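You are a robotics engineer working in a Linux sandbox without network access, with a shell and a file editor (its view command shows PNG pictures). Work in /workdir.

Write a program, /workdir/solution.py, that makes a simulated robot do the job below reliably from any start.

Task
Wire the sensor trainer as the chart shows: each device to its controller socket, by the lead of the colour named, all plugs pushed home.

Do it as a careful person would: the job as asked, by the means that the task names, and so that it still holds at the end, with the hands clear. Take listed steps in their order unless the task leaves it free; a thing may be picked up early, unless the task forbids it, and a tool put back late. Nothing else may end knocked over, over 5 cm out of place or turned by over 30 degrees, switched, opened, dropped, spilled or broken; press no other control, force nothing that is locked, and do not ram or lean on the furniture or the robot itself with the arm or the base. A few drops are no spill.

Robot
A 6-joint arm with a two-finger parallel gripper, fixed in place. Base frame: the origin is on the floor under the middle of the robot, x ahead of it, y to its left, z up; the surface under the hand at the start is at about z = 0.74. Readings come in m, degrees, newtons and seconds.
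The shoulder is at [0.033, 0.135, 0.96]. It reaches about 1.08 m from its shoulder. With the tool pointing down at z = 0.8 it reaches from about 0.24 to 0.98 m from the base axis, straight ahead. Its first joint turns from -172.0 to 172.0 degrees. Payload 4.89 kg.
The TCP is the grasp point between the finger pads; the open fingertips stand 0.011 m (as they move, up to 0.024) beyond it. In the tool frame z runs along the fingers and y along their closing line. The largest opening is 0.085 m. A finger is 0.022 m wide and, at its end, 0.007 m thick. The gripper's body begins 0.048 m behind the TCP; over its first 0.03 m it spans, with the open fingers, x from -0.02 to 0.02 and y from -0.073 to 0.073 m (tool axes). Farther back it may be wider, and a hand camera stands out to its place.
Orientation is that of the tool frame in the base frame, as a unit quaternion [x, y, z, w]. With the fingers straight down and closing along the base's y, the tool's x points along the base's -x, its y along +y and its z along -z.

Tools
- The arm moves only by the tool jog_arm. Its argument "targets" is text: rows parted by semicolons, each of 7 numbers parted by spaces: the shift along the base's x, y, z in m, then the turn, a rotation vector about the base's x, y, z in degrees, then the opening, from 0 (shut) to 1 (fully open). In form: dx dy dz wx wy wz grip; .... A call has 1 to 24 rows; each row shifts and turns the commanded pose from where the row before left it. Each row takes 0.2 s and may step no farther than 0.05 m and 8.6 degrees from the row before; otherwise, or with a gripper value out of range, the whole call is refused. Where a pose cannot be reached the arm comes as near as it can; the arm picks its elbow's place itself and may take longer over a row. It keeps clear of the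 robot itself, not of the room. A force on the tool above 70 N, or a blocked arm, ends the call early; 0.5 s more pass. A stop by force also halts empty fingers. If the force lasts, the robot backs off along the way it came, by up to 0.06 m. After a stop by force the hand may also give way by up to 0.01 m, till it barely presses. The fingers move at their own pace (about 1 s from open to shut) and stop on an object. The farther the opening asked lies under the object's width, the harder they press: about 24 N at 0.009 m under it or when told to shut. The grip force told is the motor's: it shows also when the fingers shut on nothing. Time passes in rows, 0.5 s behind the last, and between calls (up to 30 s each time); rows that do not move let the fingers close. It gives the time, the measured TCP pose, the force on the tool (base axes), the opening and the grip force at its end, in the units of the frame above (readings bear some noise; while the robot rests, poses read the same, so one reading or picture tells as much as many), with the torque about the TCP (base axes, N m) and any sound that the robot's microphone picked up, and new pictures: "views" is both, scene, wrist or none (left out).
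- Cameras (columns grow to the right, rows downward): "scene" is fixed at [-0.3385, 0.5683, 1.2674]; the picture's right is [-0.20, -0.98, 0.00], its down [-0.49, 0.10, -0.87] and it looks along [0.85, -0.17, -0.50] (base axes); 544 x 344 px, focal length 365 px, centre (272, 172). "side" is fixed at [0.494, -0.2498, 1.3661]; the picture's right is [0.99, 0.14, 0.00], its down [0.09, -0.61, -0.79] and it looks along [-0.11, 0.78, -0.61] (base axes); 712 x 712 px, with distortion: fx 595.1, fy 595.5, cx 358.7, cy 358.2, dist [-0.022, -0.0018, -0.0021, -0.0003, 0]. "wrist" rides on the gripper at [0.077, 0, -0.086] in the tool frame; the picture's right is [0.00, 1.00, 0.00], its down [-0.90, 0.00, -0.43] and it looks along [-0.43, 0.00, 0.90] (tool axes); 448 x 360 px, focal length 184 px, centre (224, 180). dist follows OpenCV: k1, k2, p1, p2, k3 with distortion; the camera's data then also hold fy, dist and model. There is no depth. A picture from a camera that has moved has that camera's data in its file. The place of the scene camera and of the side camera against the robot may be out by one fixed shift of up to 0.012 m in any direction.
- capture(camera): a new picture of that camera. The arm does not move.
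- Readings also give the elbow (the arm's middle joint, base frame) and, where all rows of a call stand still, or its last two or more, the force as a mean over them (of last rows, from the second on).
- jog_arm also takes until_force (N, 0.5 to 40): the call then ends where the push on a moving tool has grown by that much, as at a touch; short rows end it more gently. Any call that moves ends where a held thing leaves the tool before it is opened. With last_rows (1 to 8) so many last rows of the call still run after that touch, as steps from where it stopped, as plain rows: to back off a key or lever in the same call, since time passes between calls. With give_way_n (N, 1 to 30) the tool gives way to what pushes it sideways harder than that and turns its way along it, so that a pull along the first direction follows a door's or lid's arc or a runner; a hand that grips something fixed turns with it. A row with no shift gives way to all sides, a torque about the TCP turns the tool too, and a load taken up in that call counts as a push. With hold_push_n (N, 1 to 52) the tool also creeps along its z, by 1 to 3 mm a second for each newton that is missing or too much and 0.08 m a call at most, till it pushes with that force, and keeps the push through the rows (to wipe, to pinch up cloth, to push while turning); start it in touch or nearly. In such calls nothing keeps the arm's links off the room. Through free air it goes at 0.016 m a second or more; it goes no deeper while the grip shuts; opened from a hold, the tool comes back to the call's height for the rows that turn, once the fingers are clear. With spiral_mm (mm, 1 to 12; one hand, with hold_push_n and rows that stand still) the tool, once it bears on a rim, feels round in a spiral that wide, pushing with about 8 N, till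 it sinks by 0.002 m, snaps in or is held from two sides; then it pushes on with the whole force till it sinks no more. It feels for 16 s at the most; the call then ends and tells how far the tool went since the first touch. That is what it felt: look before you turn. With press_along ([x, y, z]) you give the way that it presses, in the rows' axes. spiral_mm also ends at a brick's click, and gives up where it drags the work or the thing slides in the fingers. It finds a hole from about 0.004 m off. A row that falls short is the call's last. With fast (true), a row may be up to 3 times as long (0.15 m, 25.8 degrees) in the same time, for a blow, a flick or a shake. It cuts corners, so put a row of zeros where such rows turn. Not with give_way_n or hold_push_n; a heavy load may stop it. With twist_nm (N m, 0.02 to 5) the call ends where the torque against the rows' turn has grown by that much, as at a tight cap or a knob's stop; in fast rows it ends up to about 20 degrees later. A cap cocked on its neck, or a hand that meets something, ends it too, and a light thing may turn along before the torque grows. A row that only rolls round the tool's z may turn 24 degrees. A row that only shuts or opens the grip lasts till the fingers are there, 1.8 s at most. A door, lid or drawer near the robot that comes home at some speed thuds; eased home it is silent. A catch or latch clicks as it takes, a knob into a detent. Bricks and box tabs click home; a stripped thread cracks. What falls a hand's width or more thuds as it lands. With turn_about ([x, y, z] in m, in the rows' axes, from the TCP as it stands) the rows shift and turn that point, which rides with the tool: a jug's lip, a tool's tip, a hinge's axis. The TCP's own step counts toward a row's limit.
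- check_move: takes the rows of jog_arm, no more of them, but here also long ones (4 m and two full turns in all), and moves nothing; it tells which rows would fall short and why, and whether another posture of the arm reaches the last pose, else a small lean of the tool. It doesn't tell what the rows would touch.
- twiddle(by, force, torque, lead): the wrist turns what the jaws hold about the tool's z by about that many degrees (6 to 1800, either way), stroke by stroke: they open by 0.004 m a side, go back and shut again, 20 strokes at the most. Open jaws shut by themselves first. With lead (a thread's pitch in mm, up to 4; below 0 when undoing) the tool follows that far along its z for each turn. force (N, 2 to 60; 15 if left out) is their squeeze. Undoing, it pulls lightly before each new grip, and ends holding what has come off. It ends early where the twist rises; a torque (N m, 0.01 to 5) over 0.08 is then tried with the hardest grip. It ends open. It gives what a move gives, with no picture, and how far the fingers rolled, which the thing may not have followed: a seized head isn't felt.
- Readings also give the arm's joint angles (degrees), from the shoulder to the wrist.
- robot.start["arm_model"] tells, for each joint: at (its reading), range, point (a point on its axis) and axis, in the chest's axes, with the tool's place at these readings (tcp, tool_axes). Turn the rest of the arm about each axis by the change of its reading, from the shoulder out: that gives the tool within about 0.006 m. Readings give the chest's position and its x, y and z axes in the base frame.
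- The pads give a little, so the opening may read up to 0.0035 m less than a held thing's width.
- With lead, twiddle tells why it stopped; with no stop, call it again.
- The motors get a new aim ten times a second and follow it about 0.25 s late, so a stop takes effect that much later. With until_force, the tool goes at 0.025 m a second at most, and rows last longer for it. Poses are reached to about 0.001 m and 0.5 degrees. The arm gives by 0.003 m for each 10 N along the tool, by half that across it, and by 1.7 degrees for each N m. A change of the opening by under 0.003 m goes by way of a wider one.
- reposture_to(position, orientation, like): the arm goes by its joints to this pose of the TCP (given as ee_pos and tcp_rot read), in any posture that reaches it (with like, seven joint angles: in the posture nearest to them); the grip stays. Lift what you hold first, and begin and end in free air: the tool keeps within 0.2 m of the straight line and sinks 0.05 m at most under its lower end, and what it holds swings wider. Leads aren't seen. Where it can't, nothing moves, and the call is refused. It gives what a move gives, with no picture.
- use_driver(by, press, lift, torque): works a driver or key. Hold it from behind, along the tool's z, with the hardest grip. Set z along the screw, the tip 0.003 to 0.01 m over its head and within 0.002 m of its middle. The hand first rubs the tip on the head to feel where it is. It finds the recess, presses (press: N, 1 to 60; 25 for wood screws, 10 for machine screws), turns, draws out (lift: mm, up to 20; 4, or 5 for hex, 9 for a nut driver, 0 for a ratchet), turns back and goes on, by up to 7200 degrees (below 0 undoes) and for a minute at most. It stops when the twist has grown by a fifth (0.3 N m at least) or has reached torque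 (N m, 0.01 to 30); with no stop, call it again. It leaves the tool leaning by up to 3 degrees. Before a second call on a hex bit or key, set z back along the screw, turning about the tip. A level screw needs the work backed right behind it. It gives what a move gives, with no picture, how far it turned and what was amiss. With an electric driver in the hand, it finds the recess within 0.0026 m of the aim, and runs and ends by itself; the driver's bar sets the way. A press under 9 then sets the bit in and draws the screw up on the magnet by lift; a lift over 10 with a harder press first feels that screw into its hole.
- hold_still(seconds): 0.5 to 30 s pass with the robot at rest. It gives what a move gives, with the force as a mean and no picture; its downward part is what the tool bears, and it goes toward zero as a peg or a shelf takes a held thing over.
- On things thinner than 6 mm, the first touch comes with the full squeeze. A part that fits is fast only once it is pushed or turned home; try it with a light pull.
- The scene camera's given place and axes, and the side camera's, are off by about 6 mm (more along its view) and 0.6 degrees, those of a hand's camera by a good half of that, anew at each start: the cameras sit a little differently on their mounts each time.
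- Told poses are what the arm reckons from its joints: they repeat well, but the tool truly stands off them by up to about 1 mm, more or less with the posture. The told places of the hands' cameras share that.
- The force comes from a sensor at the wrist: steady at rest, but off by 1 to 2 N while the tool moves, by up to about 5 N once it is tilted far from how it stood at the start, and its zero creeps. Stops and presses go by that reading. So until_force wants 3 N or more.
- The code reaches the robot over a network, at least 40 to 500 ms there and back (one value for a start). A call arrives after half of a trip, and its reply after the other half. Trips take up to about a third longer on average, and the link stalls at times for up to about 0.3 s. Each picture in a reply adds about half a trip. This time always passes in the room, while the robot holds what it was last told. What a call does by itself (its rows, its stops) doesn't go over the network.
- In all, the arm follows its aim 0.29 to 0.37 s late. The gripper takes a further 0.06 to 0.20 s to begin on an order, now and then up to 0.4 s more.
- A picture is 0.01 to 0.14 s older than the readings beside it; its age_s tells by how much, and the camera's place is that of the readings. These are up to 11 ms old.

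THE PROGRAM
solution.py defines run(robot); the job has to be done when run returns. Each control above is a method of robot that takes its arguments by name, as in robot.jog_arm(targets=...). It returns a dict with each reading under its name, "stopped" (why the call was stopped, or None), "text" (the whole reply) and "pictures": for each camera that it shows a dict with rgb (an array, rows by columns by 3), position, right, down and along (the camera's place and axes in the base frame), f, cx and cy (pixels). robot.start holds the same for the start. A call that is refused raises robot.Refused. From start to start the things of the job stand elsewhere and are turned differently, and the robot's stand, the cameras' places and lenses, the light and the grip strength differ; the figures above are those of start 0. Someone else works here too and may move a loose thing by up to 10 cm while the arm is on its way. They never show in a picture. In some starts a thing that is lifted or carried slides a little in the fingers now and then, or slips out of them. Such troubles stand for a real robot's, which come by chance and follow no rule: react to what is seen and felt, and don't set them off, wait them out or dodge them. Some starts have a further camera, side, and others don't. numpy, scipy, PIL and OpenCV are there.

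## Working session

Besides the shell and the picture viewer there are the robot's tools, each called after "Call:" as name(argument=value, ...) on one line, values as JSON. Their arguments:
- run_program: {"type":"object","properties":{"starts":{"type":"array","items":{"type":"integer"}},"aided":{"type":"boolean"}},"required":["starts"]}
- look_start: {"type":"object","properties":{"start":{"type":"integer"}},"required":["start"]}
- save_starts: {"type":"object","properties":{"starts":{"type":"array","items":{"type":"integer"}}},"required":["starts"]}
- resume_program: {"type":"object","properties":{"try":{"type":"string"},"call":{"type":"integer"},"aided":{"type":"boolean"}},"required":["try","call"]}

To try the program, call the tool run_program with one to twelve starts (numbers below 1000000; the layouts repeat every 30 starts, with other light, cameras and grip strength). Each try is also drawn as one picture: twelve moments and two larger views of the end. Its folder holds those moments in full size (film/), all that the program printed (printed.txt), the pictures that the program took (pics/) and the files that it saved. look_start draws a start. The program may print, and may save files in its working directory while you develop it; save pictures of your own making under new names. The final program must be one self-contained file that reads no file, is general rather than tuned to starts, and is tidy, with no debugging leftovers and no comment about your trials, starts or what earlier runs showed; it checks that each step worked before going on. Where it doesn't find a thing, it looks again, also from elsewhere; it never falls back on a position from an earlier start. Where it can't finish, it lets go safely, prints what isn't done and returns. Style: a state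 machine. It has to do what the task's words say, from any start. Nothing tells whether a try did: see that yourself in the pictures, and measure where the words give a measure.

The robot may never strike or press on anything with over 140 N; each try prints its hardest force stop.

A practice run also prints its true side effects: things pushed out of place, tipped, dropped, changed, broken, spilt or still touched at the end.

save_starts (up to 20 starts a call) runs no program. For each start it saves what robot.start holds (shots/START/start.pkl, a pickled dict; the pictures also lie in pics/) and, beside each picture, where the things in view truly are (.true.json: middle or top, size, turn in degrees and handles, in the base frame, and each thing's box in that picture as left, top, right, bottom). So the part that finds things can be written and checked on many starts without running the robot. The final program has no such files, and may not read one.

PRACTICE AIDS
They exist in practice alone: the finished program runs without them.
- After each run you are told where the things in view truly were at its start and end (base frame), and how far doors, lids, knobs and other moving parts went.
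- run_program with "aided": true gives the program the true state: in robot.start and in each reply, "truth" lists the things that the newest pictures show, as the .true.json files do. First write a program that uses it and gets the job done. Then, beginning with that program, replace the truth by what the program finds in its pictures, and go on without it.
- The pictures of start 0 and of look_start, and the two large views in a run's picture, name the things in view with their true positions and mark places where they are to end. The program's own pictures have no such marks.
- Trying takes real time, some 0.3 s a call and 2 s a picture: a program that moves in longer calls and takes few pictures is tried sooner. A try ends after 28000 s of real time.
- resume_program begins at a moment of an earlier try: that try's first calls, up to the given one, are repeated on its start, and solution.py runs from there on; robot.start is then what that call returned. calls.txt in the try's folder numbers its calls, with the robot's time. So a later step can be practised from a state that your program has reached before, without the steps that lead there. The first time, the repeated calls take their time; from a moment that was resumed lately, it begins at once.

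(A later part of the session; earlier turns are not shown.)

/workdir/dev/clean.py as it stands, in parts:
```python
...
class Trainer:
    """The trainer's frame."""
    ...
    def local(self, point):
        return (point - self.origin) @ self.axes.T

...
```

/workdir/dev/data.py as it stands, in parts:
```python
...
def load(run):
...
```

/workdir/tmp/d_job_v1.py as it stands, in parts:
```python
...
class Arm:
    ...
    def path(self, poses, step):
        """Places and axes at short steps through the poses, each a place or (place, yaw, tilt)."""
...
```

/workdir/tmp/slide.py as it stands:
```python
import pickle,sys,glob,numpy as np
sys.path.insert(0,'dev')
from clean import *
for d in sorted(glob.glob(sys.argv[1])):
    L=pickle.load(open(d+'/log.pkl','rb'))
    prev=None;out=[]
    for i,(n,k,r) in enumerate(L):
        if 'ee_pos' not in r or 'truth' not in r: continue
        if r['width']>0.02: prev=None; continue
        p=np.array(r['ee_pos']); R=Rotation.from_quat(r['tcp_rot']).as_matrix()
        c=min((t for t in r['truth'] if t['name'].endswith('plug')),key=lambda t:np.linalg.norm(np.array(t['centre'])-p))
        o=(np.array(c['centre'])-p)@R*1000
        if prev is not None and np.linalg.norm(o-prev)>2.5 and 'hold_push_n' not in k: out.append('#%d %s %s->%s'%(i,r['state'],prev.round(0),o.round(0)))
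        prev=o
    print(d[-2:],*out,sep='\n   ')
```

Call:
run_program(starts=[32,34,37,38,40,41,42,44,45,46,47,49], aided=true)

```text
start 32: the program ran to its end; ended at 675 s after 237 calls; force stops 0; side effects: none; picture: runs/012_start32/film.png
truly, at the start (base frame, m): yellow lead middle [0.7, 0.006, 0.743]; yellow plug middle [0.822, -0.004, 0.747], turned -111.0 degrees; yellow plug middle [0.798, -0.067, 0.747], turned -111.0 degrees; green lead middle [0.625, 0.243, 0.743]; green plug middle [0.739, 0.29, 0.747], turned -84.0 degrees; green plug middle [0.747, 0.222, 0.747], turned -84.0 degrees; blue lead middle [0.579, -0.057, 0.743]; blue plug middle [0.702, -0.045, 0.747], turned -100.0 degrees; blue plug middle [0.69, -0.112, 0.747], turned -100.0 degrees; red lead middle [0.678, 0.124, 0.743]; red plug middle [0.8, 0.14, 0.747], turned -99.0 degrees; red plug middle [0.79, 0.073, 0.747], turned -99.0 degrees; white lead middle [0.703, -0.338, 0.743]; white plug middle [0.824, -0.316, 0.747], turned -95.0 degrees; white plug middle [0.818, -0.383, 0.747], turned -95.0 degrees
truly, at the end (base frame, m): yellow lead middle [0.738, 0.131, 0.779]; yellow plug middle [0.834, 0.014, 0.791], turned -89.0 degrees; yellow plug middle [0.834, 0.239, 0.791], turned 99.0 degrees; green lead middle [0.735, 0.054, 0.772]; green plug middle [0.834, 0.177, 0.79], turned -89.0 degrees; green plug middle [0.835, -0.07, 0.791], turned -90.0 degrees; blue lead middle [0.719, 0.087, 0.765]; blue plug middle [0.834, 0.116, 0.79], turned -90.0 degrees; blue plug middle [0.834, 0.055, 0.79], turned -88.0 degrees; red lead middle [0.734, -0.209, 0.776]; red plug middle [0.833, -0.318, 0.79], turned -90.0 degrees; red plug middle [0.835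, -0.112, 0.791], turned 95.0 degrees; white lead middle [0.719, -0.228, 0.767]; white plug middle [0.834, -0.196, 0.791], turned -88.0 degrees; white plug middle [0.833, -0.256, 0.79], turned -90.0 degrees; red tape gun middle [0.739, 0.494, 0.769], turned 10.0 degrees
real 755 s; All leads are wired as the chart shows.

start 34: the program ran to its end; ended at 569 s after 225 calls; force stops 0; side effects: none; picture: runs/012_start34/film.png
truly, at the start (base frame, m): yellow lead middle [0.594, -0.097, 0.743]; yellow plug middle [0.717, -0.099, 0.747], turned -107.0 degrees; yellow plug middle [0.697, -0.163, 0.747], turned -107.0 degrees; green lead middle [0.492, 0.093, 0.743]; green plug middle [0.609, 0.131, 0.747], turned -88.0 degrees; green plug middle [0.612, 0.063, 0.747], turned -88.0 degrees; blue lead middle [0.589, -0.234, 0.743]; blue plug middle [0.711, -0.251, 0.747], turned -114.0 degrees; blue plug middle [0.684, -0.313, 0.747], turned -114.0 degrees; red lead middle [0.575, -0.001, 0.743]; red plug middle [0.681, 0.061, 0.747], turned -75.0 degrees; red plug middle [0.699, -0.005, 0.747], turned -75.0 degrees; white lead middle [0.483, -0.406, 0.743]; white plug middle [0.59, -0.346, 0.747], turned -77.0 degrees; white plug middle [0.606, -0.411, 0.747], turned -77.0 degrees
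truly, at the end (base frame, m): yellow lead middle [0.631, 0.028, 0.77]; yellow plug middle [0.735, 0.14, 0.79], turned -90.0 degrees; yellow plug middle [0.734, -0.085, 0.791], turned -93.0 degrees; green lead middle [0.635, -0.044, 0.769]; green plug middle [0.733, 0.078, 0.79], turned -91.0 degrees; green plug middle [0.734, -0.17, 0.79], turned -91.0 degrees; blue lead middle [0.626, -0.009, 0.764]; blue plug middle [0.734, -0.044, 0.79], turned -90.0 degrees; blue plug middle [0.733, 0.016, 0.79], turned -91.0 degrees; red lead middle [0.627, -0.316, 0.771]; red plug middle [0.733, -0.212, 0.79], turned -90.0 degrees; red plug middle [0.735, -0.418, 0.791], turned -90.0 degrees; white lead middle [0.62, -0.33, 0.767]; white plug middle [0.734, -0.296, 0.791], turned -88.0 degrees; white plug middle [0.734, -0.356, 0.79], turned -90.0 degrees; red tape gun middle [0.639, 0.394, 0.769], turned 10.0 degrees
real 652 s; All leads are wired as the chart shows.

start 37: the program ran to its end; ended at 634 s after 226 calls; force stops 0; side effects: none; picture: runs/012_start37/film.png
truly, at the start (base frame, m): yellow lead middle [0.392, -0.424, 0.745]; yellow plug middle [0.506, -0.454, 0.747], turned -116.0 degrees; yellow plug middle [0.477, -0.515, 0.747], turned -116.0 degrees; green lead middle [0.509, -0.194, 0.743]; green plug middle [0.63, -0.216, 0.747], turned -116.0 degrees; green plug middle [0.6, -0.277, 0.747], turned -116.0 degrees; blue lead middle [0.292, -0.453, 0.743]; blue plug middle [0.393, -0.524, 0.747], turned -141.0 degrees; blue plug middle [0.34, -0.566, 0.747], turned -141.0 degrees; red lead middle [0.358, -0.287, 0.742]; red plug middle [0.461, -0.354, 0.747], turned -139.0 degrees; red plug middle [0.41, -0.398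, 0.747], turned -139.0 degrees; white lead middle [0.204, -0.523, 0.743]; white plug middle [0.292, -0.609, 0.747], turned -150.0 degrees; white plug middle [0.233, -0.643, 0.747], turned -150.0 degrees; red tape gun middle [0.836, -0.067, 0.769], turned -35.0 degrees
truly, at the end (base frame, m): yellow lead middle [0.566, -0.324, 0.78]; yellow plug middle [0.724, -0.314, 0.791], turned -134.0 degrees; yellow plug middle [0.564, -0.474, 0.79], turned -134.0 degrees; green lead middle [0.525, -0.376, 0.766]; green plug middle [0.681, -0.358, 0.79], turned -135.0 degrees; green plug middle [0.505, -0.534, 0.791], turned -135.0 degrees; blue lead middle [0.557, -0.339, 0.772]; blue plug middle [0.595, -0.443, 0.79], turned -138.0 degrees; blue plug middle [0.637, -0.402, 0.79], turned -137.0 degrees; red lead middle [0.335, -0.556, 0.767]; red plug middle [0.475, -0.563, 0.791], turned -134.0 degrees; red plug middle [0.33, -0.708, 0.791], turned -137.0 degrees; white lead middle [0.335, -0.56, 0.773]; white plug middle [0.373, -0.664, 0.79], turned -135.0 degrees; white plug middle [0.416, -0.622, 0.791], turned -136.0 degrees; red tape gun middle [0.836, -0.067, 0.769], turned -35.0 degrees
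real 713 s; All leads are wired as the chart shows.

start 38: the program ran to its end; ended at 674 s after 247 calls; force stops 0; side effects: none; picture: runs/012_start38/film.png
truly, at the start (base frame, m): yellow lead middle [0.576, -0.124, 0.743]; yellow plug middle [0.697, -0.102, 0.747], turned -96.0 degrees; yellow plug middle [0.69, -0.169, 0.747], turned -96.0 degrees; green lead middle [0.485, 0.153, 0.743]; green plug middle [0.608, 0.161, 0.747], turned -102.0 degrees; green plug middle [0.593, 0.095, 0.747], turned -102.0 degrees; blue lead middle [0.549, -0.254, 0.743]; blue plug middle [0.673, -0.257, 0.747], turned -108.0 degrees; blue plug middle [0.652, -0.322, 0.747], turned -108.0 degrees; red lead middle [0.584, -0.023, 0.743]; red plug middle [0.69, 0.039, 0.747], turned -76.0 degrees; red plug middle [0.707, -0.027, 0.747], turned -76.0 degrees; white lead middle [0.571, -0.355, 0.743]; white plug middle [0.693, -0.369, 0.747], turned -112.0 degrees; white plug middle [0.668, -0.432, 0.747], turned -112.0 degrees
truly, at the end (base frame, m): yellow lead middle [0.629, 0.025, 0.78]; yellow plug middle [0.734, 0.14, 0.791], turned -89.0 degrees; yellow plug middle [0.734, -0.086, 0.791], turned -90.0 degrees; green lead middle [0.633, -0.052, 0.782]; green plug middle [0.735, 0.078, 0.79], turned -88.0 degrees; green plug middle [0.735, -0.169, 0.79], turned -91.0 degrees; blue lead middle [0.635, -0.042, 0.769]; blue plug middle [0.734, 0.016, 0.79], turned -90.0 degrees; blue plug middle [0.734, -0.044, 0.79], turned -91.0 degrees; red lead middle [0.636, -0.31, 0.776]; red plug middle [0.734, -0.418, 0.79], turned -88.0 degrees; red plug middle [0.735, -0.212, 0.791], turned 94.0 degrees; white lead middle [0.62, -0.332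, 0.766]; white plug middle [0.735, -0.296, 0.791], turned -89.0 degrees; white plug middle [0.735, -0.356, 0.79], turned -88.0 degrees; wiring chart middle [0.954, -0.079, 0.873], turned -87.0 degrees
real 770 s; All leads are wired as the chart shows.

start 40: the program ran to its end; ended at 676 s after 232 calls; force stops 0; side effects: none; picture: runs/012_start40/film.png
truly, at the start (base frame, m): yellow lead middle [0.618, -0.049, 0.744]; yellow plug middle [0.739, -0.076, 0.747], turned -117.0 degrees; yellow plug middle [0.704, -0.135, 0.747], turned -121.0 degrees; green lead middle [0.587, 0.198, 0.743]; green plug middle [0.71, 0.186, 0.747], turned -111.0 degrees; green plug middle [0.685, 0.123, 0.747], turned -111.0 degrees; blue lead middle [0.629, -0.248, 0.743]; blue plug middle [0.736, -0.188, 0.747], turned -77.0 degrees; blue plug middle [0.752, -0.254, 0.747], turned -77.0 degrees; red lead middle [0.619, 0.018, 0.744]; red plug middle [0.743, 0.047, 0.747], turned -91.0 degrees; red plug middle [0.731, -0.009, 0.747], turned -85.0 degrees; white lead middle [0.633, -0.387, 0.743]; white plug middle [0.744, -0.334, 0.747], turned -81.0 degrees; white plug middle [0.755, -0.401, 0.747], turned -81.0 degrees
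truly, at the end (base frame, m): yellow lead middle [0.688, 0.084, 0.779]; yellow plug middle [0.784, -0.035, 0.79], turned -93.0 degrees; yellow plug middle [0.784, 0.19, 0.79], turned 91.0 degrees; green lead middle [0.688, -0.001, 0.782]; green plug middle [0.783, -0.12, 0.79], turned 89.0 degrees; green plug middle [0.785, 0.128, 0.79], turned -90.0 degrees; blue lead middle [0.674, 0.039, 0.769]; blue plug middle [0.784, 0.006, 0.79], turned -90.0 degrees; blue plug middle [0.783, 0.066, 0.79], turned -90.0 degrees; red lead middle [0.678, -0.266, 0.766]; red plug middle [0.783, -0.162, 0.79], turned -89.0 degrees; red plug middle [0.784, -0.367, 0.79], turned -92.0 degrees; white lead middle [0.682, -0.275, 0.769]; white plug middle [0.785, -0.306, 0.79], turned -90.0 degrees; white plug middle [0.783, -0.246, 0.79], turned -89.0 degrees; red tape gun middle [0.689, 0.444, 0.769], turned 10.0 degrees
real 718 s; All leads are wired as the chart shows.

start 41: the program ran to its end; ended at 611 s after 233 calls; force stops 0; side effects: none; picture: runs/012_start41/film.png
truly, at the start (base frame, m): yellow lead middle [0.669, -0.077, 0.743]; yellow plug middle [0.792, -0.073, 0.747], turned -104.0 degrees; yellow plug middle [0.775, -0.139, 0.747], turned -104.0 degrees; green lead middle [0.66, 0.227, 0.743]; green plug middle [0.782, 0.208, 0.747], turned -115.0 degrees; green plug middle [0.753, 0.146, 0.747], turned -115.0 degrees; blue lead middle [0.596, -0.232, 0.743]; blue plug middle [0.702, -0.171, 0.747], turned -75.0 degrees; blue plug middle [0.72, -0.235, 0.747], turned -79.0 degrees; red lead middle [0.642, 0.081, 0.743]; red plug middle [0.764, 0.095, 0.747], turned -99.0 degrees; red plug middle [0.753, 0.028, 0.747], turned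 -99.0 degrees; white lead middle [0.674, -0.297, 0.743]; white plug middle [0.788, -0.251, 0.747], turned -85.0 degrees; white plug middle [0.794, -0.319, 0.747], turned -85.0 degrees
truly, at the end (base frame, m): yellow lead middle [0.733, 0.071, 0.78]; yellow plug middle [0.834, -0.036, 0.79], turned 90.0 degrees; yellow plug middle [0.834, 0.19, 0.79], turned -90.0 degrees; green lead middle [0.738, -0.001, 0.784]; green plug middle [0.834, -0.12, 0.79], turned 90.0 degrees; green plug middle [0.835, 0.128, 0.79], turned -90.0 degrees; blue lead middle [0.725, 0.031, 0.768]; blue plug middle [0.834, 0.007, 0.791], turned -91.0 degrees; blue plug middle [0.833, 0.066, 0.79], turned -90.0 degrees; red lead middle [0.734, -0.259, 0.774]; red plug middle [0.834, -0.368, 0.79], turned -90.0 degrees; red plug middle [0.834, -0.162, 0.79], turned 91.0 degrees; white lead middle [0.72, -0.281, 0.767]; white plug middle [0.834, -0.246, 0.79], turned -90.0 degrees; white plug middle [0.835, -0.306, 0.79], turned -90.0 degrees; red tape gun middle [0.739, 0.444, 0.769], turned 10.0 degrees
real 713 s; All leads are wired as the chart shows.

start 42: the program ran to its end; ended at 591 s after 240 calls; force stops 0; side effects: none; picture: runs/012_start42/film.png
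truly, at the start (base frame, m): yellow lead middle [0.634, 0.03, 0.743]; yellow plug middle [0.753, -0.004, 0.747], turned -122.0 degrees; yellow plug middle [0.717, -0.061, 0.747], turned -122.0 degrees; green lead middle [0.716, 0.31, 0.743]; green plug middle [0.839, 0.312, 0.747], turned -105.0 degrees; green plug middle [0.822, 0.247, 0.747], turned -105.0 degrees; blue lead middle [0.703, -0.084, 0.743]; blue plug middle [0.826, -0.077, 0.747], turned -103.0 degrees; blue plug middle [0.812, -0.143, 0.747], turned -103.0 degrees; red lead middle [0.633, 0.145, 0.743]; red plug middle [0.756, 0.158, 0.747], turned -100.0 degrees; red plug middle [0.743, 0.091, 0.747], turned -100.0 degrees; white lead middle [0.694, -0.36, 0.743]; white plug middle [0.805, -0.307, 0.747], turned -81.0 degrees; white plug middle [0.816, -0.374, 0.747], turned -81.0 degrees
truly, at the end (base frame, m): yellow lead middle [0.733, 0.129, 0.767]; yellow plug middle [0.834, 0.24, 0.791], turned -90.0 degrees; yellow plug middle [0.835, 0.014, 0.79], turned -91.0 degrees; green lead middle [0.737, 0.047, 0.77]; green plug middle [0.834, -0.07, 0.79], turned 90.0 degrees; green plug middle [0.834, 0.178, 0.79], turned -88.0 degrees; blue lead middle [0.73, 0.057, 0.779]; blue plug middle [0.833, 0.116, 0.79], turned -90.0 degrees; blue plug middle [0.833, 0.056, 0.79], turned -90.0 degrees; red lead middle [0.729, -0.214, 0.767]; red plug middle [0.835, -0.112, 0.79], turned -89.0 degrees; red plug middle [0.834, -0.318, 0.791], turned -90.0 degrees; white lead middle [0.733, -0.221, 0.771]; white plug middle [0.835, -0.256, 0.791], turned -90.0 degrees; white plug middle [0.833, -0.196, 0.791], turned -91.0 degrees; wiring chart middle [1.054, 0.017, 0.873], turned -93.0 degrees
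real 721 s; All leads are wired as the chart shows.

start 44: the program ran to its end; ended at 637 s after 241 calls; force stops 0; side effects: none; picture: runs/012_start44/film.png
truly, at the start (base frame, m): yellow lead middle [0.547, -0.058, 0.743]; yellow plug middle [0.67, -0.068, 0.747], turned -111.0 degrees; yellow plug middle [0.646, -0.132, 0.747], turned -111.0 degrees; green lead middle [0.495, 0.207, 0.743]; green plug middle [0.618, 0.199, 0.747], turned -110.0 degrees; green plug middle [0.595, 0.135, 0.747], turned -110.0 degrees; blue lead middle [0.596, -0.245, 0.743]; blue plug middle [0.709, -0.196, 0.747], turned -82.0 degrees; blue plug middle [0.718, -0.263, 0.747], turned -82.0 degrees; red lead middle [0.479, 0.059, 0.743]; red plug middle [0.601, 0.044, 0.747], turned -113.0 degrees; red plug middle [0.575, -0.019, 0.747], turned -113.0 degrees; white lead middle [0.608, -0.451, 0.743]; white plug middle [0.694, -0.362, 0.747], turned -60.0 degrees; white plug middle [0.728, -0.421, 0.747], turned -60.0 degrees; wiring chart middle [0.957, -0.194, 0.873], turned -96.0 degrees
truly, at the end (base frame, m): yellow lead middle [0.638, 0.082, 0.779]; yellow plug middle [0.735, -0.035, 0.79], turned -90.0 degrees; yellow plug middle [0.734, 0.189, 0.791], turned 99.0 degrees; green lead middle [0.635, 0.006, 0.771]; green plug middle [0.733, 0.128, 0.791], turned -91.0 degrees; green plug middle [0.735, -0.12, 0.79], turned -90.0 degrees; blue lead middle [0.626, 0.03, 0.767]; blue plug middle [0.734, 0.006, 0.79], turned -89.0 degrees; blue plug middle [0.734, 0.066, 0.791], turned -89.0 degrees; red lead middle [0.633, -0.262, 0.772]; red plug middle [0.735, -0.368, 0.79], turned -90.0 degrees; red plug middle [0.735, -0.162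, 0.79], turned 91.0 degrees; white lead middle [0.629, -0.254, 0.771]; white plug middle [0.734, -0.305, 0.79], turned -91.0 degrees; white plug middle [0.735, -0.246, 0.79], turned -90.0 degrees; red tape gun middle [0.639, 0.444, 0.769], turned 10.0 degrees
real 755 s; All leads are wired as the chart shows.

start 45: the program ran to its end; ended at 614 s after 236 calls; force stops 0; side effects: none; picture: runs/012_start45/film.png
truly, at the start (base frame, m): yellow lead middle [0.581, -0.105, 0.743]; yellow plug middle [0.698, -0.068, 0.747], turned -88.0 degrees; yellow plug middle [0.7, -0.136, 0.747], turned -88.0 degrees; green lead middle [0.636, 0.208, 0.743]; green plug middle [0.752, 0.25, 0.747], turned -86.0 degrees; green plug middle [0.757, 0.183, 0.747], turned -86.0 degrees; blue lead middle [0.585, -0.22, 0.743]; blue plug middle [0.705, -0.196, 0.747], turned -94.0 degrees; blue plug middle [0.7, -0.264, 0.747], turned -94.0 degrees; red lead middle [0.636, 0.095, 0.743]; red plug middle [0.757, 0.115, 0.747], turned -97.0 degrees; red plug middle [0.749, 0.047, 0.747], turned -97.0 degrees; white lead middle [0.653, -0.373, 0.743]; white plug middle [0.775, -0.363, 0.747], turned -101.0 degrees; white plug middle [0.762, -0.43, 0.747], turned -101.0 degrees
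truly, at the end (base frame, m): yellow lead middle [0.68, 0.076, 0.771]; yellow plug middle [0.783, 0.19, 0.79], turned -90.0 degrees; yellow plug middle [0.785, -0.036, 0.791], turned -91.0 degrees; green lead middle [0.685, 0.006, 0.77]; green plug middle [0.784, 0.128, 0.791], turned -91.0 degrees; green plug middle [0.783, -0.12, 0.79], turned -90.0 degrees; blue lead middle [0.676, 0.035, 0.766]; blue plug middle [0.785, 0.006, 0.79], turned -91.0 degrees; blue plug middle [0.784, 0.066, 0.791], turned -92.0 degrees; red lead middle [0.68, -0.259, 0.774]; red plug middle [0.785, -0.368, 0.79], turned -91.0 degrees; red plug middle [0.783, -0.162, 0.79], turned 90.0 degrees; white lead middle [0.669, -0.28, 0.766]; white plug middle [0.783, -0.246, 0.79], turned -89.0 degrees; white plug middle [0.785, -0.306, 0.79], turned -91.0 degrees; red tape gun middle [0.689, 0.444, 0.769], turned 10.0 degrees
real 710 s; All leads are wired as the chart shows.

start 46: the program ran to its end; ended at 621 s after 231 calls; force stops 0; side effects: none; picture: runs/012_start46/film.png
truly, at the start (base frame, m): yellow lead middle [0.679, -0.023, 0.743]; yellow plug middle [0.8, 0.002, 0.747], turned -95.0 degrees; yellow plug middle [0.795, -0.066, 0.747], turned -95.0 degrees; green lead middle [0.641, 0.274, 0.743]; green plug middle [0.764, 0.269, 0.747], turned -108.0 degrees; green plug middle [0.743, 0.205, 0.747], turned -108.0 degrees; blue lead middle [0.711, -0.149, 0.743]; blue plug middle [0.828, -0.11, 0.747], turned -88.0 degrees; blue plug middle [0.831, -0.178, 0.747], turned -88.0 degrees; red lead middle [0.727, 0.157, 0.743]; red plug middle [0.85, 0.154, 0.747], turned -108.0 degrees; red plug middle [0.83, 0.089, 0.747], turned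 -108.0 degrees; white lead middle [0.623, -0.312, 0.743]; white plug middle [0.735, -0.262, 0.747], turned -82.0 degrees; white plug middle [0.745, -0.329, 0.747], turned -82.0 degrees
truly, at the end (base frame, m): yellow lead middle [0.78, 0.128, 0.771]; yellow plug middle [0.883, 0.24, 0.79], turned -90.0 degrees; yellow plug middle [0.884, 0.015, 0.79], turned -92.0 degrees; green lead middle [0.787, 0.056, 0.767]; green plug middle [0.884, 0.179, 0.79], turned -92.0 degrees; green plug middle [0.884, -0.07, 0.791], turned -90.0 degrees; blue lead middle [0.77, 0.094, 0.766]; blue plug middle [0.884, 0.116, 0.79], turned -90.0 degrees; blue plug middle [0.884, 0.056, 0.79], turned -90.0 degrees; red lead middle [0.782, -0.209, 0.774]; red plug middle [0.883, -0.318, 0.791], turned -90.0 degrees; red plug middle [0.884, -0.111, 0.791], turned 95.0 degrees; white lead middle [0.769, -0.231, 0.768]; white plug middle [0.884, -0.196, 0.79], turned -90.0 degrees; white plug middle [0.885, -0.256, 0.79], turned -90.0 degrees; red tape gun middle [0.789, 0.494, 0.769], turned 10.0 degrees
real 702 s; All leads are wired as the chart shows.

start 47: the program ran to its end; ended at 768 s after 286 calls; force stops 0; side effects: none; picture: runs/012_start47/film.png
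truly, at the start (base frame, m): yellow lead middle [0.635, 0.005, 0.743]; yellow plug middle [0.758, -0.003, 0.747], turned -109.0 degrees; yellow plug middle [0.735, -0.067, 0.747], turned -109.0 degrees; green lead middle [0.667, 0.339, 0.743]; green plug middle [0.78, 0.29, 0.747], turned -130.0 degrees; green plug middle [0.736, 0.237, 0.747], turned -130.0 degrees; blue lead middle [0.611, -0.172, 0.743]; blue plug middle [0.727, -0.127, 0.747], turned -85.0 degrees; blue plug middle [0.73, -0.195, 0.747], turned -82.0 degrees; red lead middle [0.568, 0.118, 0.743]; red plug middle [0.691, 0.125, 0.747], turned -103.0 degrees; red plug middle [0.676, 0.059, 0.747], turned -103.0 degrees; white lead middle [0.521, -0.163, 0.743]; white plug middle [0.645, -0.173, 0.748], turned -112.0 degrees; white plug middle [0.619, -0.233, 0.747], turned -106.0 degrees
truly, at the end (base frame, m): yellow lead middle [0.687, 0.121, 0.772]; yellow plug middle [0.784, 0.014, 0.79], turned 88.0 degrees; yellow plug middle [0.783, 0.24, 0.79], turned -90.0 degrees; green lead middle [0.692, 0.048, 0.772]; green plug middle [0.784, -0.07, 0.79], turned 87.0 degrees; green plug middle [0.784, 0.178, 0.79], turned -89.0 degrees; blue lead middle [0.669, 0.078, 0.768]; blue plug middle [0.784, 0.115, 0.791], turned -86.0 degrees; blue plug middle [0.784, 0.056, 0.791], turned -89.0 degrees; red lead middle [0.677, -0.218, 0.772]; red plug middle [0.784, -0.112, 0.79], turned -88.0 degrees; red plug middle [0.784, -0.318, 0.79], turned -89.0 degrees; white lead middle [0.676, -0.228, 0.766]; white plug middle [0.783, -0.255, 0.79], turned -91.0 degrees; white plug middle [0.785, -0.196, 0.791], turned -90.0 degrees; red tape gun middle [0.689, 0.494, 0.769], turned 10.0 degrees
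real 936 s; All leads are wired as the chart shows.

start 49: the program ran to its end; ended at 617 s after 244 calls; force stops 0; side effects: none; picture: runs/012_start49/film.png
truly, at the start (base frame, m): yellow lead middle [0.585, -0.058, 0.743]; yellow plug middle [0.687, 0.011, 0.747], turned -72.0 degrees; yellow plug middle [0.708, -0.054, 0.747], turned -72.0 degrees; green lead middle [0.513, 0.216, 0.743]; green plug middle [0.633, 0.243, 0.747], turned -94.0 degrees; green plug middle [0.629, 0.175, 0.747], turned -94.0 degrees; blue lead middle [0.514, -0.116, 0.744]; blue plug middle [0.639, -0.107, 0.748], turned -97.0 degrees; blue plug middle [0.621, -0.171, 0.747], turned -103.0 degrees; red lead middle [0.6, 0.114, 0.743]; red plug middle [0.704, 0.185, 0.747], turned -77.0 degrees; red plug middle [0.719, 0.119, 0.747], turned -77.0 degrees; white lead middle [0.525, -0.3, 0.743]; white plug middle [0.626, -0.231, 0.747], turned -71.0 degrees; white plug middle [0.648, -0.295, 0.747], turned -71.0 degrees; wiring chart middle [0.94, -0.017, 0.873], turned -88.0 degrees
truly, at the end (base frame, m): yellow lead middle [0.634, 0.121, 0.78]; yellow plug middle [0.734, 0.014, 0.791], turned 89.0 degrees; yellow plug middle [0.733, 0.24, 0.79], turned -90.0 degrees; green lead middle [0.634, 0.055, 0.772]; green plug middle [0.734, 0.178, 0.791], turned -89.0 degrees; green plug middle [0.734, -0.069, 0.79], turned -90.0 degrees; blue lead middle [0.62, 0.086, 0.766]; blue plug middle [0.734, 0.116, 0.791], turned -89.0 degrees; blue plug middle [0.735, 0.056, 0.79], turned -89.0 degrees; red lead middle [0.628, -0.224, 0.773]; red plug middle [0.734, -0.113, 0.791], turned -86.0 degrees; red plug middle [0.734, -0.318, 0.791], turned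 -89.0 degrees; white lead middle [0.62, -0.232, 0.767]; white plug middle [0.734, -0.196, 0.791], turned -87.0 degrees; white plug middle [0.735, -0.256, 0.79], turned -90.0 degrees; wiring chart middle [0.94, -0.017, 0.873], turned -88.0 degrees
real 729 s; All leads are wired as the chart shows.
```

```bash
cd /workdir && ls runs/012_start47 runs/012_start47/pics | head -20; cat runs/012_start47/printed.txt | head; for d in runs/012_start*; do echo "== $d"; grep -E "slipped|resist|did not|could not|not where|Refused|CRASH|Unplug|Pressing|come out" $d/trace.txt | sort | uniq -c; done; grep -v "^   #" runs/012_start47/trace.txt | grep -v seated | cut -c1-150
```

```text
runs/012_start47:
cal.pkl
calls.txt
film
film.png
log.pkl
pics
printed.txt
solution.py
trace.txt

runs/012_start47/pics:
000_scene.json
000_scene.png
000_side.json
000_side.png
000_wrist.json
000_wrist.png
002_wrist.json
002_wrist.png
real 936 s; All leads are wired as the chart shows.
== runs/012_start32
== runs/012_start34
== runs/012_start37
== runs/012_start38
== runs/012_start40
== runs/012_start41
== runs/012_start42
== runs/012_start44
== runs/012_start45
== runs/012_start46
== runs/012_start47
      1 The green plug did not go in.
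== runs/012_start49
Chart: LIGHT SENSOR to IN 2 by the yellow lead.
Chart: START BUTTON to IN 4 by the green lead.
Chart: METAL SENSOR to IN 1 by the blue lead.
Chart: SIGNAL LAMP to OUT 1 by the red lead.
Chart: BUZZER to OUT 3 by the white lead.
Lifting the green lead to lay it aside.
   errand green [-0.307 -0.062] -39 score 0.94 None rest [ 0.28  -0.071] mate [ 0.22  -0.071] seen yyggbbrrww
Lifting the red lead to lay it aside.
   errand red [-0.195 -0.109] -12 score 0.93 None rest [-0.42  -0.071] mate [-0.36  -0.071] seen yyggbbrrww
Lifting the yellow lead to LIGHT SENSOR.
   errand yellow [-0.003 -0.064] -18 score 0.91 LIGHT SENSOR rest [-0.303 -0.1  ] mate [-0.084 -0.1  ] seen yyggbbrrww
The yellow plug is in LIGHT SENSOR.
   errand yellow [-0.104 -0.107] -56 score 0.93 IN 2 rest [-0.084 -0.1  ] mate None seen yggbbrrww
The yellow plug is in IN 2.
Lifting the green lead to START BUTTON.
   errand green [ 0.241 -0.102] -11 score 0.95 START BUTTON rest [-0.213 -0.071] mate [-0.  -0.1] seen ggbbrrww
The green plug did not go in.
Lifting the green lead to START BUTTON.
   errand green [-0.003 -0.106] -50 score 0.96 START BUTTON rest [-0.222 -0.073] mate [-0.  -0.1] seen ggbbrrww
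The green plug is in START BUTTON.
   errand green [-0.    -0.116] -66 score 0.97 IN 4 rest [-0.  -0.1] mate None seen gbbrrww
The green plug is in IN 4.
Lifting the white lead to lay it aside.
   errand white [ 0.104 -0.154] -20 score 0.98 None rest [ 0.24  -0.071] mate [ 0.18  -0.071] seen bbrrww
Lifting the blue lead to IN 1.
   errand blue [ 0.125 -0.07 ] 7 score 0.94 IN 1 rest [-0.135 -0.071] mate [-0.245 -0.169] seen bbrrww
The blue plug is in IN 1.
   errand blue [-0.262 -0.176] 60 score 0.98 METAL SENSOR rest [-0.245 -0.169] mate None seen brrww
The blue plug is in METAL SENSOR.
Lifting the white lead to BUZZER.
   errand white [ 0.237 -0.073] -5 score 0.97 BUZZER rest [ 0.186 -0.1  ] mate [ 0.126 -0.1  ] seen rrww
The white plug is in BUZZER.
   errand white [ 0.126 -0.091] 78 score 0.93 OUT 3 rest [ 0.126 -0.1  ] mate None seen rrw
The white plug is in OUT 3.
Lifting the red lead to SIGNAL LAMP.
   errand red [-0.351 -0.072] -6 score 0.92 SIGNAL LAMP rest [ 0.247 -0.1  ] mate [ 0.042 -0.1  ] seen rr
The red plug is in SIGNAL LAMP.
   errand red [ 0.04  -0.114] 51 score 0.96 OUT 1 rest [ 0.042 -0.1  ] mate None seen r
The red plug is in OUT 1.
All leads are wired as the chart shows.
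```

```bash
cd /workdir && cat > tmp/ins.py <<'E'
import pickle,sys,glob,numpy as np
sys.path.insert(0,'dev')
from clean import *
S=[]
for d in sorted(glob.glob(sys.argv[1])):
    L=pickle.load(open(d+'/log.pkl','rb')); (x,y,yaw,b),mount,notes=pickle.load(open(d+'/cal.pkl','rb')); tr=Trainer(x,y,yaw,b)
    for i,(n,k,r) in enumerate(L):
        if 'hold_push_n' in k:
            T=lambda r: tr.local(np.array(r['ee_pos']))[1]*1000
            F=lambda r:(np.array(r.get('mean force') or r['ft_force'])@tr.axes.T)
            S.append((T(L[i-1][2]),T(r),r['t']-L[i-1][2]['t'],*F(r)))
            if 'spiral_mm' in k or 'snap' not in str(r.get('heard')): print(d[-2:],i,'spiral' if 'spiral_mm' in k else 'straight',np.round(S[-1],1),r.get('heard'),L[i-1][2].get('heard'))
S=np.array(S); print(len(S)); print(np.percentile(S,[0,5,50,95,100],axis=0).round(1))
E
python3 tmp/ins.py 'runs/012_start*'; python3 tmp/slide.py 'runs/012_start*'; grep -A4 " hp " runs/012_start32/trace.txt | head -12 | cut -c1-200
```

```text
32 38 straight [-29.  -25.    1.8   1.9  -8.5   1.1] None None
32 41 spiral [-27.7 -19.9   4.1   1.5  -8.4   0.1] snap None
32 111 straight [-29.1 -23.9   1.8   1.8  -7.5   1.3] None None
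32 114 spiral [-26.8 -18.8   3.9   1.5  -7.1   0.9] snap None
32 133 straight [-29.2 -24.9   1.8  -0.3  -7.7   2. ] None None
32 136 spiral [-29.3 -22.2  10.6   0.2  -7.9   0.1] snap None
32 170 straight [-31.5 -26.6   1.8   1.8  -7.3   1.9] None None
32 173 spiral [-30.  -19.8  15.9   0.8  -8.    2.2] snap None
32 188 straight [-30.3 -26.4   1.7   2.9  -7.4   2.2] None None
32 191 spiral [-32.7 -23.5   3.7   1.6  -8.9   1.5] snap None
32 210 straight [-30.8 -26.3   1.8   2.1  -7.8   2.1] None None
32 213 spiral [-31.8 -23.8   4.5   1.4  -8.3   1.6] snap None
32 228 straight [-28.7 -25.    1.7   2.3  -8.4   1.6] None None
32 231 spiral [-28.7 -20.9  10.6  -0.5  -8.2   0.1] snap None
34 74 straight [-28.3 -23.3   1.5   2.3  -7.6   0.7] None None
34 77 spiral [-25.  -17.7   9.6   0.6  -8.4  -0.7] snap None
34 96 straight [-31.8 -25.    1.5   3.1  -8.   -2.9] None None
34 99 spiral [-31.1 -23.3   3.1   2.4  -7.5  -1.5] snap None
34 201 straight [-27.  -22.7   1.5  -0.1  -7.   -0.8] None None
34 204 spiral [-27.3 -18.    9.9   0.4  -8.1  -0.2] snap None
37 23 straight [-29.5 -26.2   1.7  -1.5  -8.7   1.1] None None
37 26 spiral [-30.1 -23.7   7.9  -0.2  -8.9   0.3] snap None
37 41 straight [-28.6 -24.8   1.8   0.   -8.5  -0.4] None None
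37 44 spiral [-29.4 -22.5  12.4  -0.3  -8.3   0.4] snap None
37 79 straight [-28.5 -24.4   1.8   2.6  -8.5  -0. ] None None
37 82 spiral [-32.1 -21.6   4.5   1.1  -8.1   0.4] snap None
37 119 straight [-30.4 -26.8   1.7  -0.6  -9.3   1.2] None None
37 122 spiral [-33.3 -22.9   4.2   0.5  -9.1   0.8] snap None
37 137 straight [-29.9 -25.9   1.7   1.8  -9.5  -0.8] None None
37 140 spiral [-33.6 -22.9   3.9   1.2  -7.4  -0.6] snap None
37 159 straight [-32.2 -28.8   1.7   2.2  -8.2   3.6] None None
37 162 spiral [-32.7 -22.1   6.3   1.1  -9.5   2.8] snap None
37 177 straight [-29.2 -26.3   1.7   0.2  -8.2  -0.9] None None
37 180 spiral [-29.6 -22.8   9.6   0.2  -8.6  -0. ] snap None
37 199 straight [-29.9 -25.9   1.7   0.8  -8.9  -0.1] None None
37 202 spiral [-29.7 -24.3   9.2   0.3  -8.2  -0.2] snap None
37 217 straight [-28.5 -24.2   1.6   0.2  -8.6   0.8] None None
37 220 spiral [-31.  -22.    3.8   0.3  -8.2   0.3] snap None
38 60 straight [-30.3 -27.8   1.7   3.1 -10.3   0.9] None None
38 63 spiral [-31.4 -22.6   4.    1.4  -7.9  -0.3] snap None
38 78 straight [-30.9 -27.3   1.8   5.3  -8.9   0. ] None None
38 81 spiral [-32.1 -22.8   4.    1.7  -7.7  -0.6] snap None
38 100 straight [-30.7 -26.3   1.8   3.1  -7.3  -0.8] None None
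38 103 spiral [-30.1 -22.    8.3   0.8  -7.8  -0.4] snap None
38 118 straight [-29.6 -25.6   1.7   3.1  -6.4  -0.2] None None
38 121 spiral [-28.8 -20.2   3.5   2.3  -8.4  -0.7] snap None
38 140 straight [-30.5 -26.3   1.7   2.5  -7.8  -0.8] None None
38 143 spiral [-31.6 -24.1   7.5   0.9  -8.6  -0.5] snap None
38 158 straight [-31.  -26.4   1.8   2.3  -6.8  -3. ] None None
38 161 spiral [-30.7 -21.    4.7   1.8  -8.   -1.5] snap None
38 180 straight [-34.5 -29.    1.8   3.1  -8.4  -0.1] None None
38 183 spiral [-32.2 -24.1   3.4   2.7  -8.6  -0.6] snap None
38 198 straight [-29.6 -25.4   1.8   0.9  -8.5  -1.8] None None
38 201 spiral [-32.4 -23.8   3.5   2.1  -8.4  -1.4] snap None
38 220 straight [-30.7 -26.7   1.7   4.5  -8.6  -0.4] None None
38 223 spiral [-31.9 -22.    4.7   1.6  -8.3  -0.1] snap None
38 238 straight [-31.6 -26.2   1.9   3.4  -8.5  -0.9] None None
38 241 spiral [-31.8 -23.1   3.5   3.3  -8.2  -1.7] snap None
40 59 straight [-29.9 -25.2   2.   -2.7  -7.9   1.8] None None
40 62 spiral [-33.2 -23.4   4.5  -0.   -7.5   1. ] snap None
40 96 straight [-28.2 -24.4   1.9  -3.5  -9.4   3. ] None None
40 99 spiral [-30.1 -19.8   5.7   0.1  -7.3   1.4] snap None
40 133 straight [-28.  -24.4   1.9  -1.1  -9.   -1.6] None None
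40 136 spiral [-28.1 -20.4   8.9   0.6  -7.9  -0.2] snap None
40 170 straight [-32.9 -28.4   1.9  -2.4  -8.2   1. ] None None
40 173 spiral [-33.3 -23.3   4.6  -0.4  -7.6   1.2] snap None
40 207 straight [-26.2 -22.7   1.9  -2.5  -7.9   0.8] None None
40 210 spiral [-28.4 -19.6  10.6  -0.   -7.7   1.4] snap None
41 42 straight [-31.9 -26.3   1.8   0.6  -7.6   5.1] None None
41 45 spiral [-31.8 -21.2   4.1   0.8  -6.9   3.1] snap None
41 79 straight [-26.4 -22.3   1.7   1.3  -7.8   1.7] None None
41 82 spiral [-29.6 -20.4   3.8   2.   -6.8   0.3] snap None
41 135 straight [-31.1 -27.2   1.8   4.5  -8.9   0.2] None None
41 138 spiral [-29.5 -22.5   4.8   1.8  -8.    0.8] snap None
41 174 straight [-28.9 -23.4   1.7   5.1  -8.1   0.3] None None
41 177 spiral [-29.1 -20.5   4.6   2.5  -7.3   0.2] snap None
42 60 straight [-29.4 -24.9   1.6   3.9  -7.7   0. ] None None
42 63 spiral [-30.4 -22.8   4.1   3.   -7.4  -0.4] snap None
42 79 straight [-34.1 -28.2   1.6   3.1  -7.8   0.9] None None
42 82 spiral [-33.7 -23.6   4.1   3.   -6.7   0.6] snap None
42 135 straight [-28.2 -23.8   1.6   4.2  -7.8  -0.3] None None
42 138 spiral [-29.5 -21.    4.4   2.9  -7.9  -0.7] snap None
42 153 straight [-29.6 -25.5   1.5   2.   -7.6  -1.4] None None
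42 156 spiral [-30.1 -22.6  10.1   1.2  -7.9  -1.3] snap None
42 175 straight [-28.6 -24.4   1.5   4.7  -8.8   0.6] None None
42 178 spiral [-28.  -19.2   4.2   2.5  -8.1   0. ] snap None
42 213 straight [-27.4 -21.5   1.6   4.5  -7.8  -0.1] None None
42 216 spiral [-27.2 -18.6   3.4   3.2  -7.9   0.3] snap None
42 231 straight [-30.2 -26.5   1.5   4.2  -9.4   0.3] None None
42 234 spiral [-31.2 -22.    3.4   3.2  -7.6   0.1] snap None
44 59 straight [-34.5 -29.2   1.6   3.8  -8.2  -0. ] None None
44 62 spiral [-30.8 -24.3   9.7   1.   -8.    0.2] snap None
44 77 straight [-33.9 -28.6   1.6   4.   -7.8   1.7] None None
44 80 spiral [-30.6 -23.2  10.3   0.8  -8.3   0.2] snap None
44 115 straight [-29.7 -25.8   1.6   3.3  -9.1  -0.4] None None
44 118 spiral [-29.8 -21.1   4.2   2.9  -7.9  -0.7] snap None
44 137 straight [-32.6 -27.2   1.5   2.1  -7.9   1.3] None None
44 140 spiral [-30.6 -21.   17.4   3.1  -7.8   1.7] snap None
44 155 straight [-32.7 -27.6   1.6   4.5  -7.5   0.6] None None
44 158 spiral [-31.2 -23.    8.6   3.   -8.3   0.9] snap None
44 192 straight [-30.8 -26.7   1.6   3.   -8.5  -1.4] None None
44 195 spiral [-31.4 -22.2   3.8   3.   -7.7  -0. ] snap None
44 214 straight [-32.3 -27.1   1.6   3.8  -5.9   2.9] None None
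44 217 spiral [-29.6 -21.2   9.    2.1  -8.2   1.7] snap None
44 232 straight [-34.4 -29.6   1.5   4.7  -8.    2.1] None None
44 235 spiral [-31.5 -24.3  10.    1.1  -8.3   0.1] snap None
45 60 straight [-33.7 -28.7   1.7  -1.6  -7.7   2.2] None None
45 63 spiral [-31.7 -23.3   4.5  -1.2  -8.    1.7] snap None
45 78 straight [-35.1 -30.3   1.7  -2.   -8.    2.3] None None
45 81 spiral [-32.  -23.4   9.7  -0.7  -8.7   1.1] snap None
45 100 straight [-31.4 -27.8   1.8  -2.5  -8.2   3.7] None None
45 103 spiral [-30.7 -20.9   4.2  -1.6  -8.7   3. ] snap None
45 137 straight [-30.7 -25.8   1.7   0.4  -8.    1.7] None None
45 140 spiral [-31.2 -20.9   3.8  -1.5  -7.4   2.3] snap None
45 174 straight [-27.4 -23.7   1.6  -1.1  -8.4   2.8] None None
45 177 spiral [-28.3 -21.1   3.4  -1.8  -8.5   1.9] snap None
45 212 straight [-29.2 -24.4   1.7  -3.4  -8.7  -0.4] None None
45 215 spiral [-29.6 -21.5   3.3  -1.7  -8.4  -0.6] snap None
46 93 straight [-27.4 -23.3   1.7  -3.9  -7.8   1.9] None None
46 96 spiral [-28.1 -20.   10.3  -2.   -7.6  -0.5] snap None
46 145 straight [-29.7 -25.8   1.6  -3.4  -6.8   1. ] None None
46 148 spiral [-32.8 -22.6   4.1  -2.5  -7.4   0.7] snap None
46 167 straight [-30.8 -26.2   1.6  -1.6  -8.1   1.1] None None
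46 170 spiral [-32.2 -23.3   9.2  -0.8  -8.5   1.2] snap None
46 185 straight [-29.  -25.5   1.6  -0.7  -8.1  -0.7] None None
46 188 spiral [-29.3 -22.8  10.2  -1.1  -8.   -0.7] snap None
46 207 straight [-30.6 -26.7   1.7  -3.1  -7.3   1.7] None None
46 210 spiral [-32.5 -24.2   9.   -3.   -8.    0.3] snap None
47 75 straight [-29.8 -26.6   1.6   1.7  -8.4   1.9] None None
47 78 spiral [-29.7 -22.5  14.3   0.1  -8.    1. ] snap None
47 97 straight [-32.8 -29.3   1.5   2.8  -7.1   2.2] None None
47 100 spiral [-31.3 -26.8  17.4   1.1  -8.    0.7] None None
47 122 straight [-31.3 -26.8   1.6   1.6  -7.8   0.4] None None
47 125 spiral [-30.5 -23.6   9.9   1.1  -8.2   0.1] snap None
47 140 straight [-31.2 -28.    1.6   3.3  -9.2   1. ] None None
47 143 spiral [-30.2 -23.2   9.3   1.   -7.7   0.3] snap None
47 180 straight [-29.  -24.4   1.5   3.1  -6.8   0.4] None None
47 183 spiral [-32.  -22.4   3.9   2.8  -7.2   0.3] snap None
47 199 straight [-29.  -24.7   1.6   2.5  -8.2   0.9] None None
47 202 spiral [-29.1 -22.8   9.4   0.7  -7.6   1. ] snap None
47 236 straight [-27.9 -23.1   1.6   2.8  -7.8   0.6] None None
47 239 spiral [-27.3 -18.3   3.3   2.5  -7.4   1.1] snap None
47 259 straight [-28.8 -24.6   1.6   1.5  -7.4  -0. ] None None
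47 262 spiral [-29.  -22.6   9.4   0.6  -7.6  -0.2] snap None
47 277 straight [-29.4 -26.7   1.6   4.3  -8.7  -0.3] None None
47 280 spiral [-29.5 -23.   11.5   1.9  -7.6   0.1] snap None
49 41 straight [-32.1 -27.3   1.4  -0.2  -8.5   3.7] None None
49 44 spiral [-28.6 -21.3   9.5  -0.3  -8.6   1.4] snap None
49 59 straight [-30.3 -28.2   1.4   2.5 -10.2   3.5] None None
49 62 spiral [-31.3 -23.2   3.7   0.8  -8.6   2.1] snap None
49 81 straight [-27.1 -22.8   1.5   2.2  -8.3   2.3] None None
49 84 spiral [-31.  -20.1   3.8   1.8  -7.9   1.6] snap None
49 99 straight [-28.4 -24.8   1.5   0.3  -8.3   1. ] None None
49 102 spiral [-28.6 -21.3  10.2  -0.   -8.9   0.9] snap None
49 139 straight [-32.  -28.5   1.5   2.7  -9.6   3.3] None None
49 142 spiral [-35.5 -25.    3.8   0.5  -8.    2.3] snap None
49 157 straight [-29.2 -25.5   1.4   1.6  -8.3   2.2] None None
49 160 spiral [-28.7 -22.7   9.3  -0.7  -8.4   1.2] snap None
49 194 straight [-29.4 -25.1   1.5   0.5  -7.4   2.2] None None
49 197 spiral [-29.5 -22.5  12.1  -1.2  -8.    1.1] snap None
49 216 straight [-27.5 -22.9   1.4  -0.9  -8.5   0.3] None None
49 219 spiral [-26.9 -19.8  14.5  -0.5  -8.    1.3] snap None
49 235 straight [-29.2 -25.4   1.4  -0.   -8.4   1.7] None None
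49 238 spiral [-29.9 -23.7   9.3  -0.5  -7.9   1.1] snap None
203
[[-35.5 -30.3   1.4  -3.9 -10.3  -3. ]
 [-33.3 -28.2   1.5  -2.5  -9.1  -1.3]
 [-29.9 -24.    1.8   1.2  -7.9   0.6]
 [-27.1 -19.9  10.6   4.2  -6.8   2.9]
 [-25.  -17.7  17.4   5.3  -5.9   5.1]]
32
   #53 lift_lead [-4. -0. 21.]->[-3. -0. 26.]
34
37
   #157 plug_in [-4. -0. 21.]->[-3.  1. 25.]
38
40
41
42
44
45
   #94 lift_lead [-2.  0. 21.]->[-1.  1. 24.]
46
47
   #91 lift_lead [-5.  0. 22.]->[-5. -0. 24.]
   #155 lift_lead [-4. -0. 21.]->[-3. -0. 25.]
49
   #23 plug_in t=76 (186.6 -23.5 68.9) F(1.2 -6.5 -0.6) w14.8 hp  snap (117 -100 6 y9 t90) (187 -16 49 y0 t89)
The white plug is in BUZZER.
   #24 plug_in t=78 (186.6 -23.5 68.9) F(0.3 -0.3 0.1) w27.7    (117 -100 6 y9 t90) (187 -16 49 y0 t89)
   #25 plug_in t=79 (186.2 -21.2 160.8) F(-0.3 0.0 -0.2) w27.7    (117 -100 6 y9 t90) (187 -16 49 y0 t89)
   #26 look_over_bench t=81 (209.4 -93.6 228.1) F(-0.4 0.0 -0.1) w27.7 v   
--
   #38 plug_in t=112 (126.7 -25.0 69.3) F(1.9 -8.5 1.1) w14.0 hp   (127 -18 49 y0 t90) (187 -16 49 y0 t90)
   #39 plug_in t=114 (124.6 -41.7 70.2) F(-0.3 0.2 0.5) w14.0    (125 -35 50 y0 t90) (187 -16 49 y0 t90)
   #40 plug_in t=117 (126.6 -27.7 69.3) F(2.5 3.3 -0.8) w14.0 u in row 10: the force on the tool changed by as much as was ask  (127 -21 49 y-1 t90) (187 -16 49 y0 t90)
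   #41 plug_in t=121 (127.5 -19.9 71.5) F(1.5 -8.4 0.1) w14.0 hps in row 4: it sank and bears again, or is held from two sides;  snap (127 -15 51 y1 t85) (187 -16 49 y0 t90)
The white plug is in OUT 3.
--
```

```bash
cd /workdir && cp solution.py tmp/sol_bak.py && python3 -c "
import pickle
L=pickle.load(open('runs/012_start32/log.pkl','rb'))
print(L[38][1]); print(L[38][2]['text'][:700])
"; sed -n 36,40p runs/012_start32/calls.txt | cut -c1-200
cat > solution.py <<'E'
def run(robot):
    print(list(robot.start))
    z=";".join(["0 0 0 0 0 0 0"]*14)
    for i in range(2):
        r=robot.jog_arm(targets=z,hold_push_n=16,press_along=[1,0,0])
        print(r['t'],r['ee_pos'],r['ft_force'],r.get('mean force'),r.get('heard'),r['stopped'],[ (t['centre'],t['tilt']) for t in r['truth'] if t['name']=='white plug'])
    r=robot.jog_arm(targets=";".join(["0 0 0 0 0 0 0"]*3))
    print(r['t'],r['ee_pos'],r['ft_force'],r.get('mean force'),r.get('heard'),r['stopped'])
E
```

```text
{'targets': '0.000000 0.000000 0.000000 0.000000 0.000000 0.000000 0.000000;0.000000 0.000000 0.000000 0.000000 0.000000 0.000000 0.000000;0.000000 0.000000 0.000000 0.000000 0.000000 0.000000 0.000000;0.000000 0.000000 0.000000 0.000000 0.000000 0.000000 0.000000', 'hold_push_n': 16.0, 'press_along': [0.9999998778968487, 0.0004941723258525415, 0.0]}
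t: 112.1
ee_pos: [0.8237, -0.1953, 0.8106]
tcp_rot: [0.003, 0.992, -0.001, 0.127]
ft_force: [-11.8, -1.7, 1.9]
mean force: [-8.52, -1.88, 1.11]
torque: [-0.06, 0.31, -0.07]
width: 0.014
grasp_force: 22.1
joint angles: [-26.0, 45.9, 0.0, 80.8, 139.9, 83.8, -25.0]
elbow: [0.3371, -0.1279, 1.256]
joints allow a turn about the tool's z of: [200.0, -150.0]
chest position: [-0.0005, 0.0, 0.96]
chest axes: [[1.0, 0.0, 0.0003], [0.0, 1.0, 0.0], [-0.0003, 0.0, 1.0]]
36 107.3 s jog_arm
37 110.3 s jog_arm
38 112.1 s jog_arm
39 114.3 s jog_arm
40 117.1 s jog_arm
```

Call:
resume_program(try="012_start32", call=37, aided=true)

```text
start 32: the program ran to its end; ended at 120 s after 3 calls; force stops 0; side effects: io white lead a is still touched; picture: runs/013_start32/film.png
truly, at the start (base frame, m): yellow lead middle [0.7, 0.006, 0.743]; yellow plug middle [0.822, -0.004, 0.747], turned -111.0 degrees; yellow plug middle [0.798, -0.067, 0.747], turned -111.0 degrees; green lead middle [0.625, 0.243, 0.743]; green plug middle [0.739, 0.29, 0.747], turned -84.0 degrees; green plug middle [0.747, 0.222, 0.747], turned -84.0 degrees; blue lead middle [0.579, -0.057, 0.743]; blue plug middle [0.702, -0.045, 0.747], turned -100.0 degrees; blue plug middle [0.69, -0.112, 0.747], turned -100.0 degrees; red lead middle [0.678, 0.124, 0.743]; red plug middle [0.8, 0.14, 0.747], turned -99.0 degrees; red plug middle [0.79, 0.073, 0.747], turned -99.0 degrees; white lead middle [0.703, -0.338, 0.743]; white plug middle [0.824, -0.316, 0.747], turned -95.0 degrees; white plug middle [0.818, -0.383, 0.747], turned -95.0 degrees
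truly, at the end (base frame, m): yellow lead middle [0.7, 0.006, 0.743]; yellow plug middle [0.822, -0.004, 0.747], turned -111.0 degrees; yellow plug middle [0.798, -0.067, 0.747], turned -111.0 degrees; green lead middle [0.625, 0.243, 0.743]; green plug middle [0.739, 0.29, 0.747], turned -84.0 degrees; green plug middle [0.747, 0.222, 0.747], turned -84.0 degrees; blue lead middle [0.579, -0.057, 0.743]; blue plug middle [0.702, -0.045, 0.747], turned -100.0 degrees; blue plug middle [0.69, -0.112, 0.747], turned -100.0 degrees; red lead middle [0.678, 0.124, 0.743]; red plug middle [0.8, 0.14, 0.747], turned -99.0 degrees; red plug middle [0.79, 0.073, 0.747], turned -99.0 degrees; white lead middle [0.719, -0.229, 0.766]; white plug middle [0.835, -0.196, 0.79], turned -90.0 degrees; white plug middle [0.833, -0.256, 0.79], turned -90.0 degrees; wiring chart middle [1.057, -0.081, 0.873], turned -87.0 degrees
['stopped', 'text', 't', 'ee_pos', 'tcp_rot', 'ft_force', 'torque', 'width', 'grasp_force', 'joint angles', 'elbow', "joints allow a turn about the tool's z of", 'chest position', 'chest axes', 'stopped in row 11', 'truth', 'pictures', 'arm_model']
114.1 [0.8275, -0.1951, 0.8109] [-15.4, -2.4, 2.2] [-10.71, -2.12, 1.03] snap None [([0.835, -0.196, 0.79], 90), ([0.833, -0.256, 0.79], 90)]
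118.1 [0.8275, -0.1951, 0.8109] [-15.4, -2.3, 2.4] [-15.32, -2.23, 2.51] None None [([0.835, -0.196, 0.79], 90), ([0.833, -0.256, 0.79], 90)]
119.7 [0.8275, -0.1951, 0.8109] [-15.3, -2.2, 2.3] [-15.38, -2.18, 2.45] None None
```

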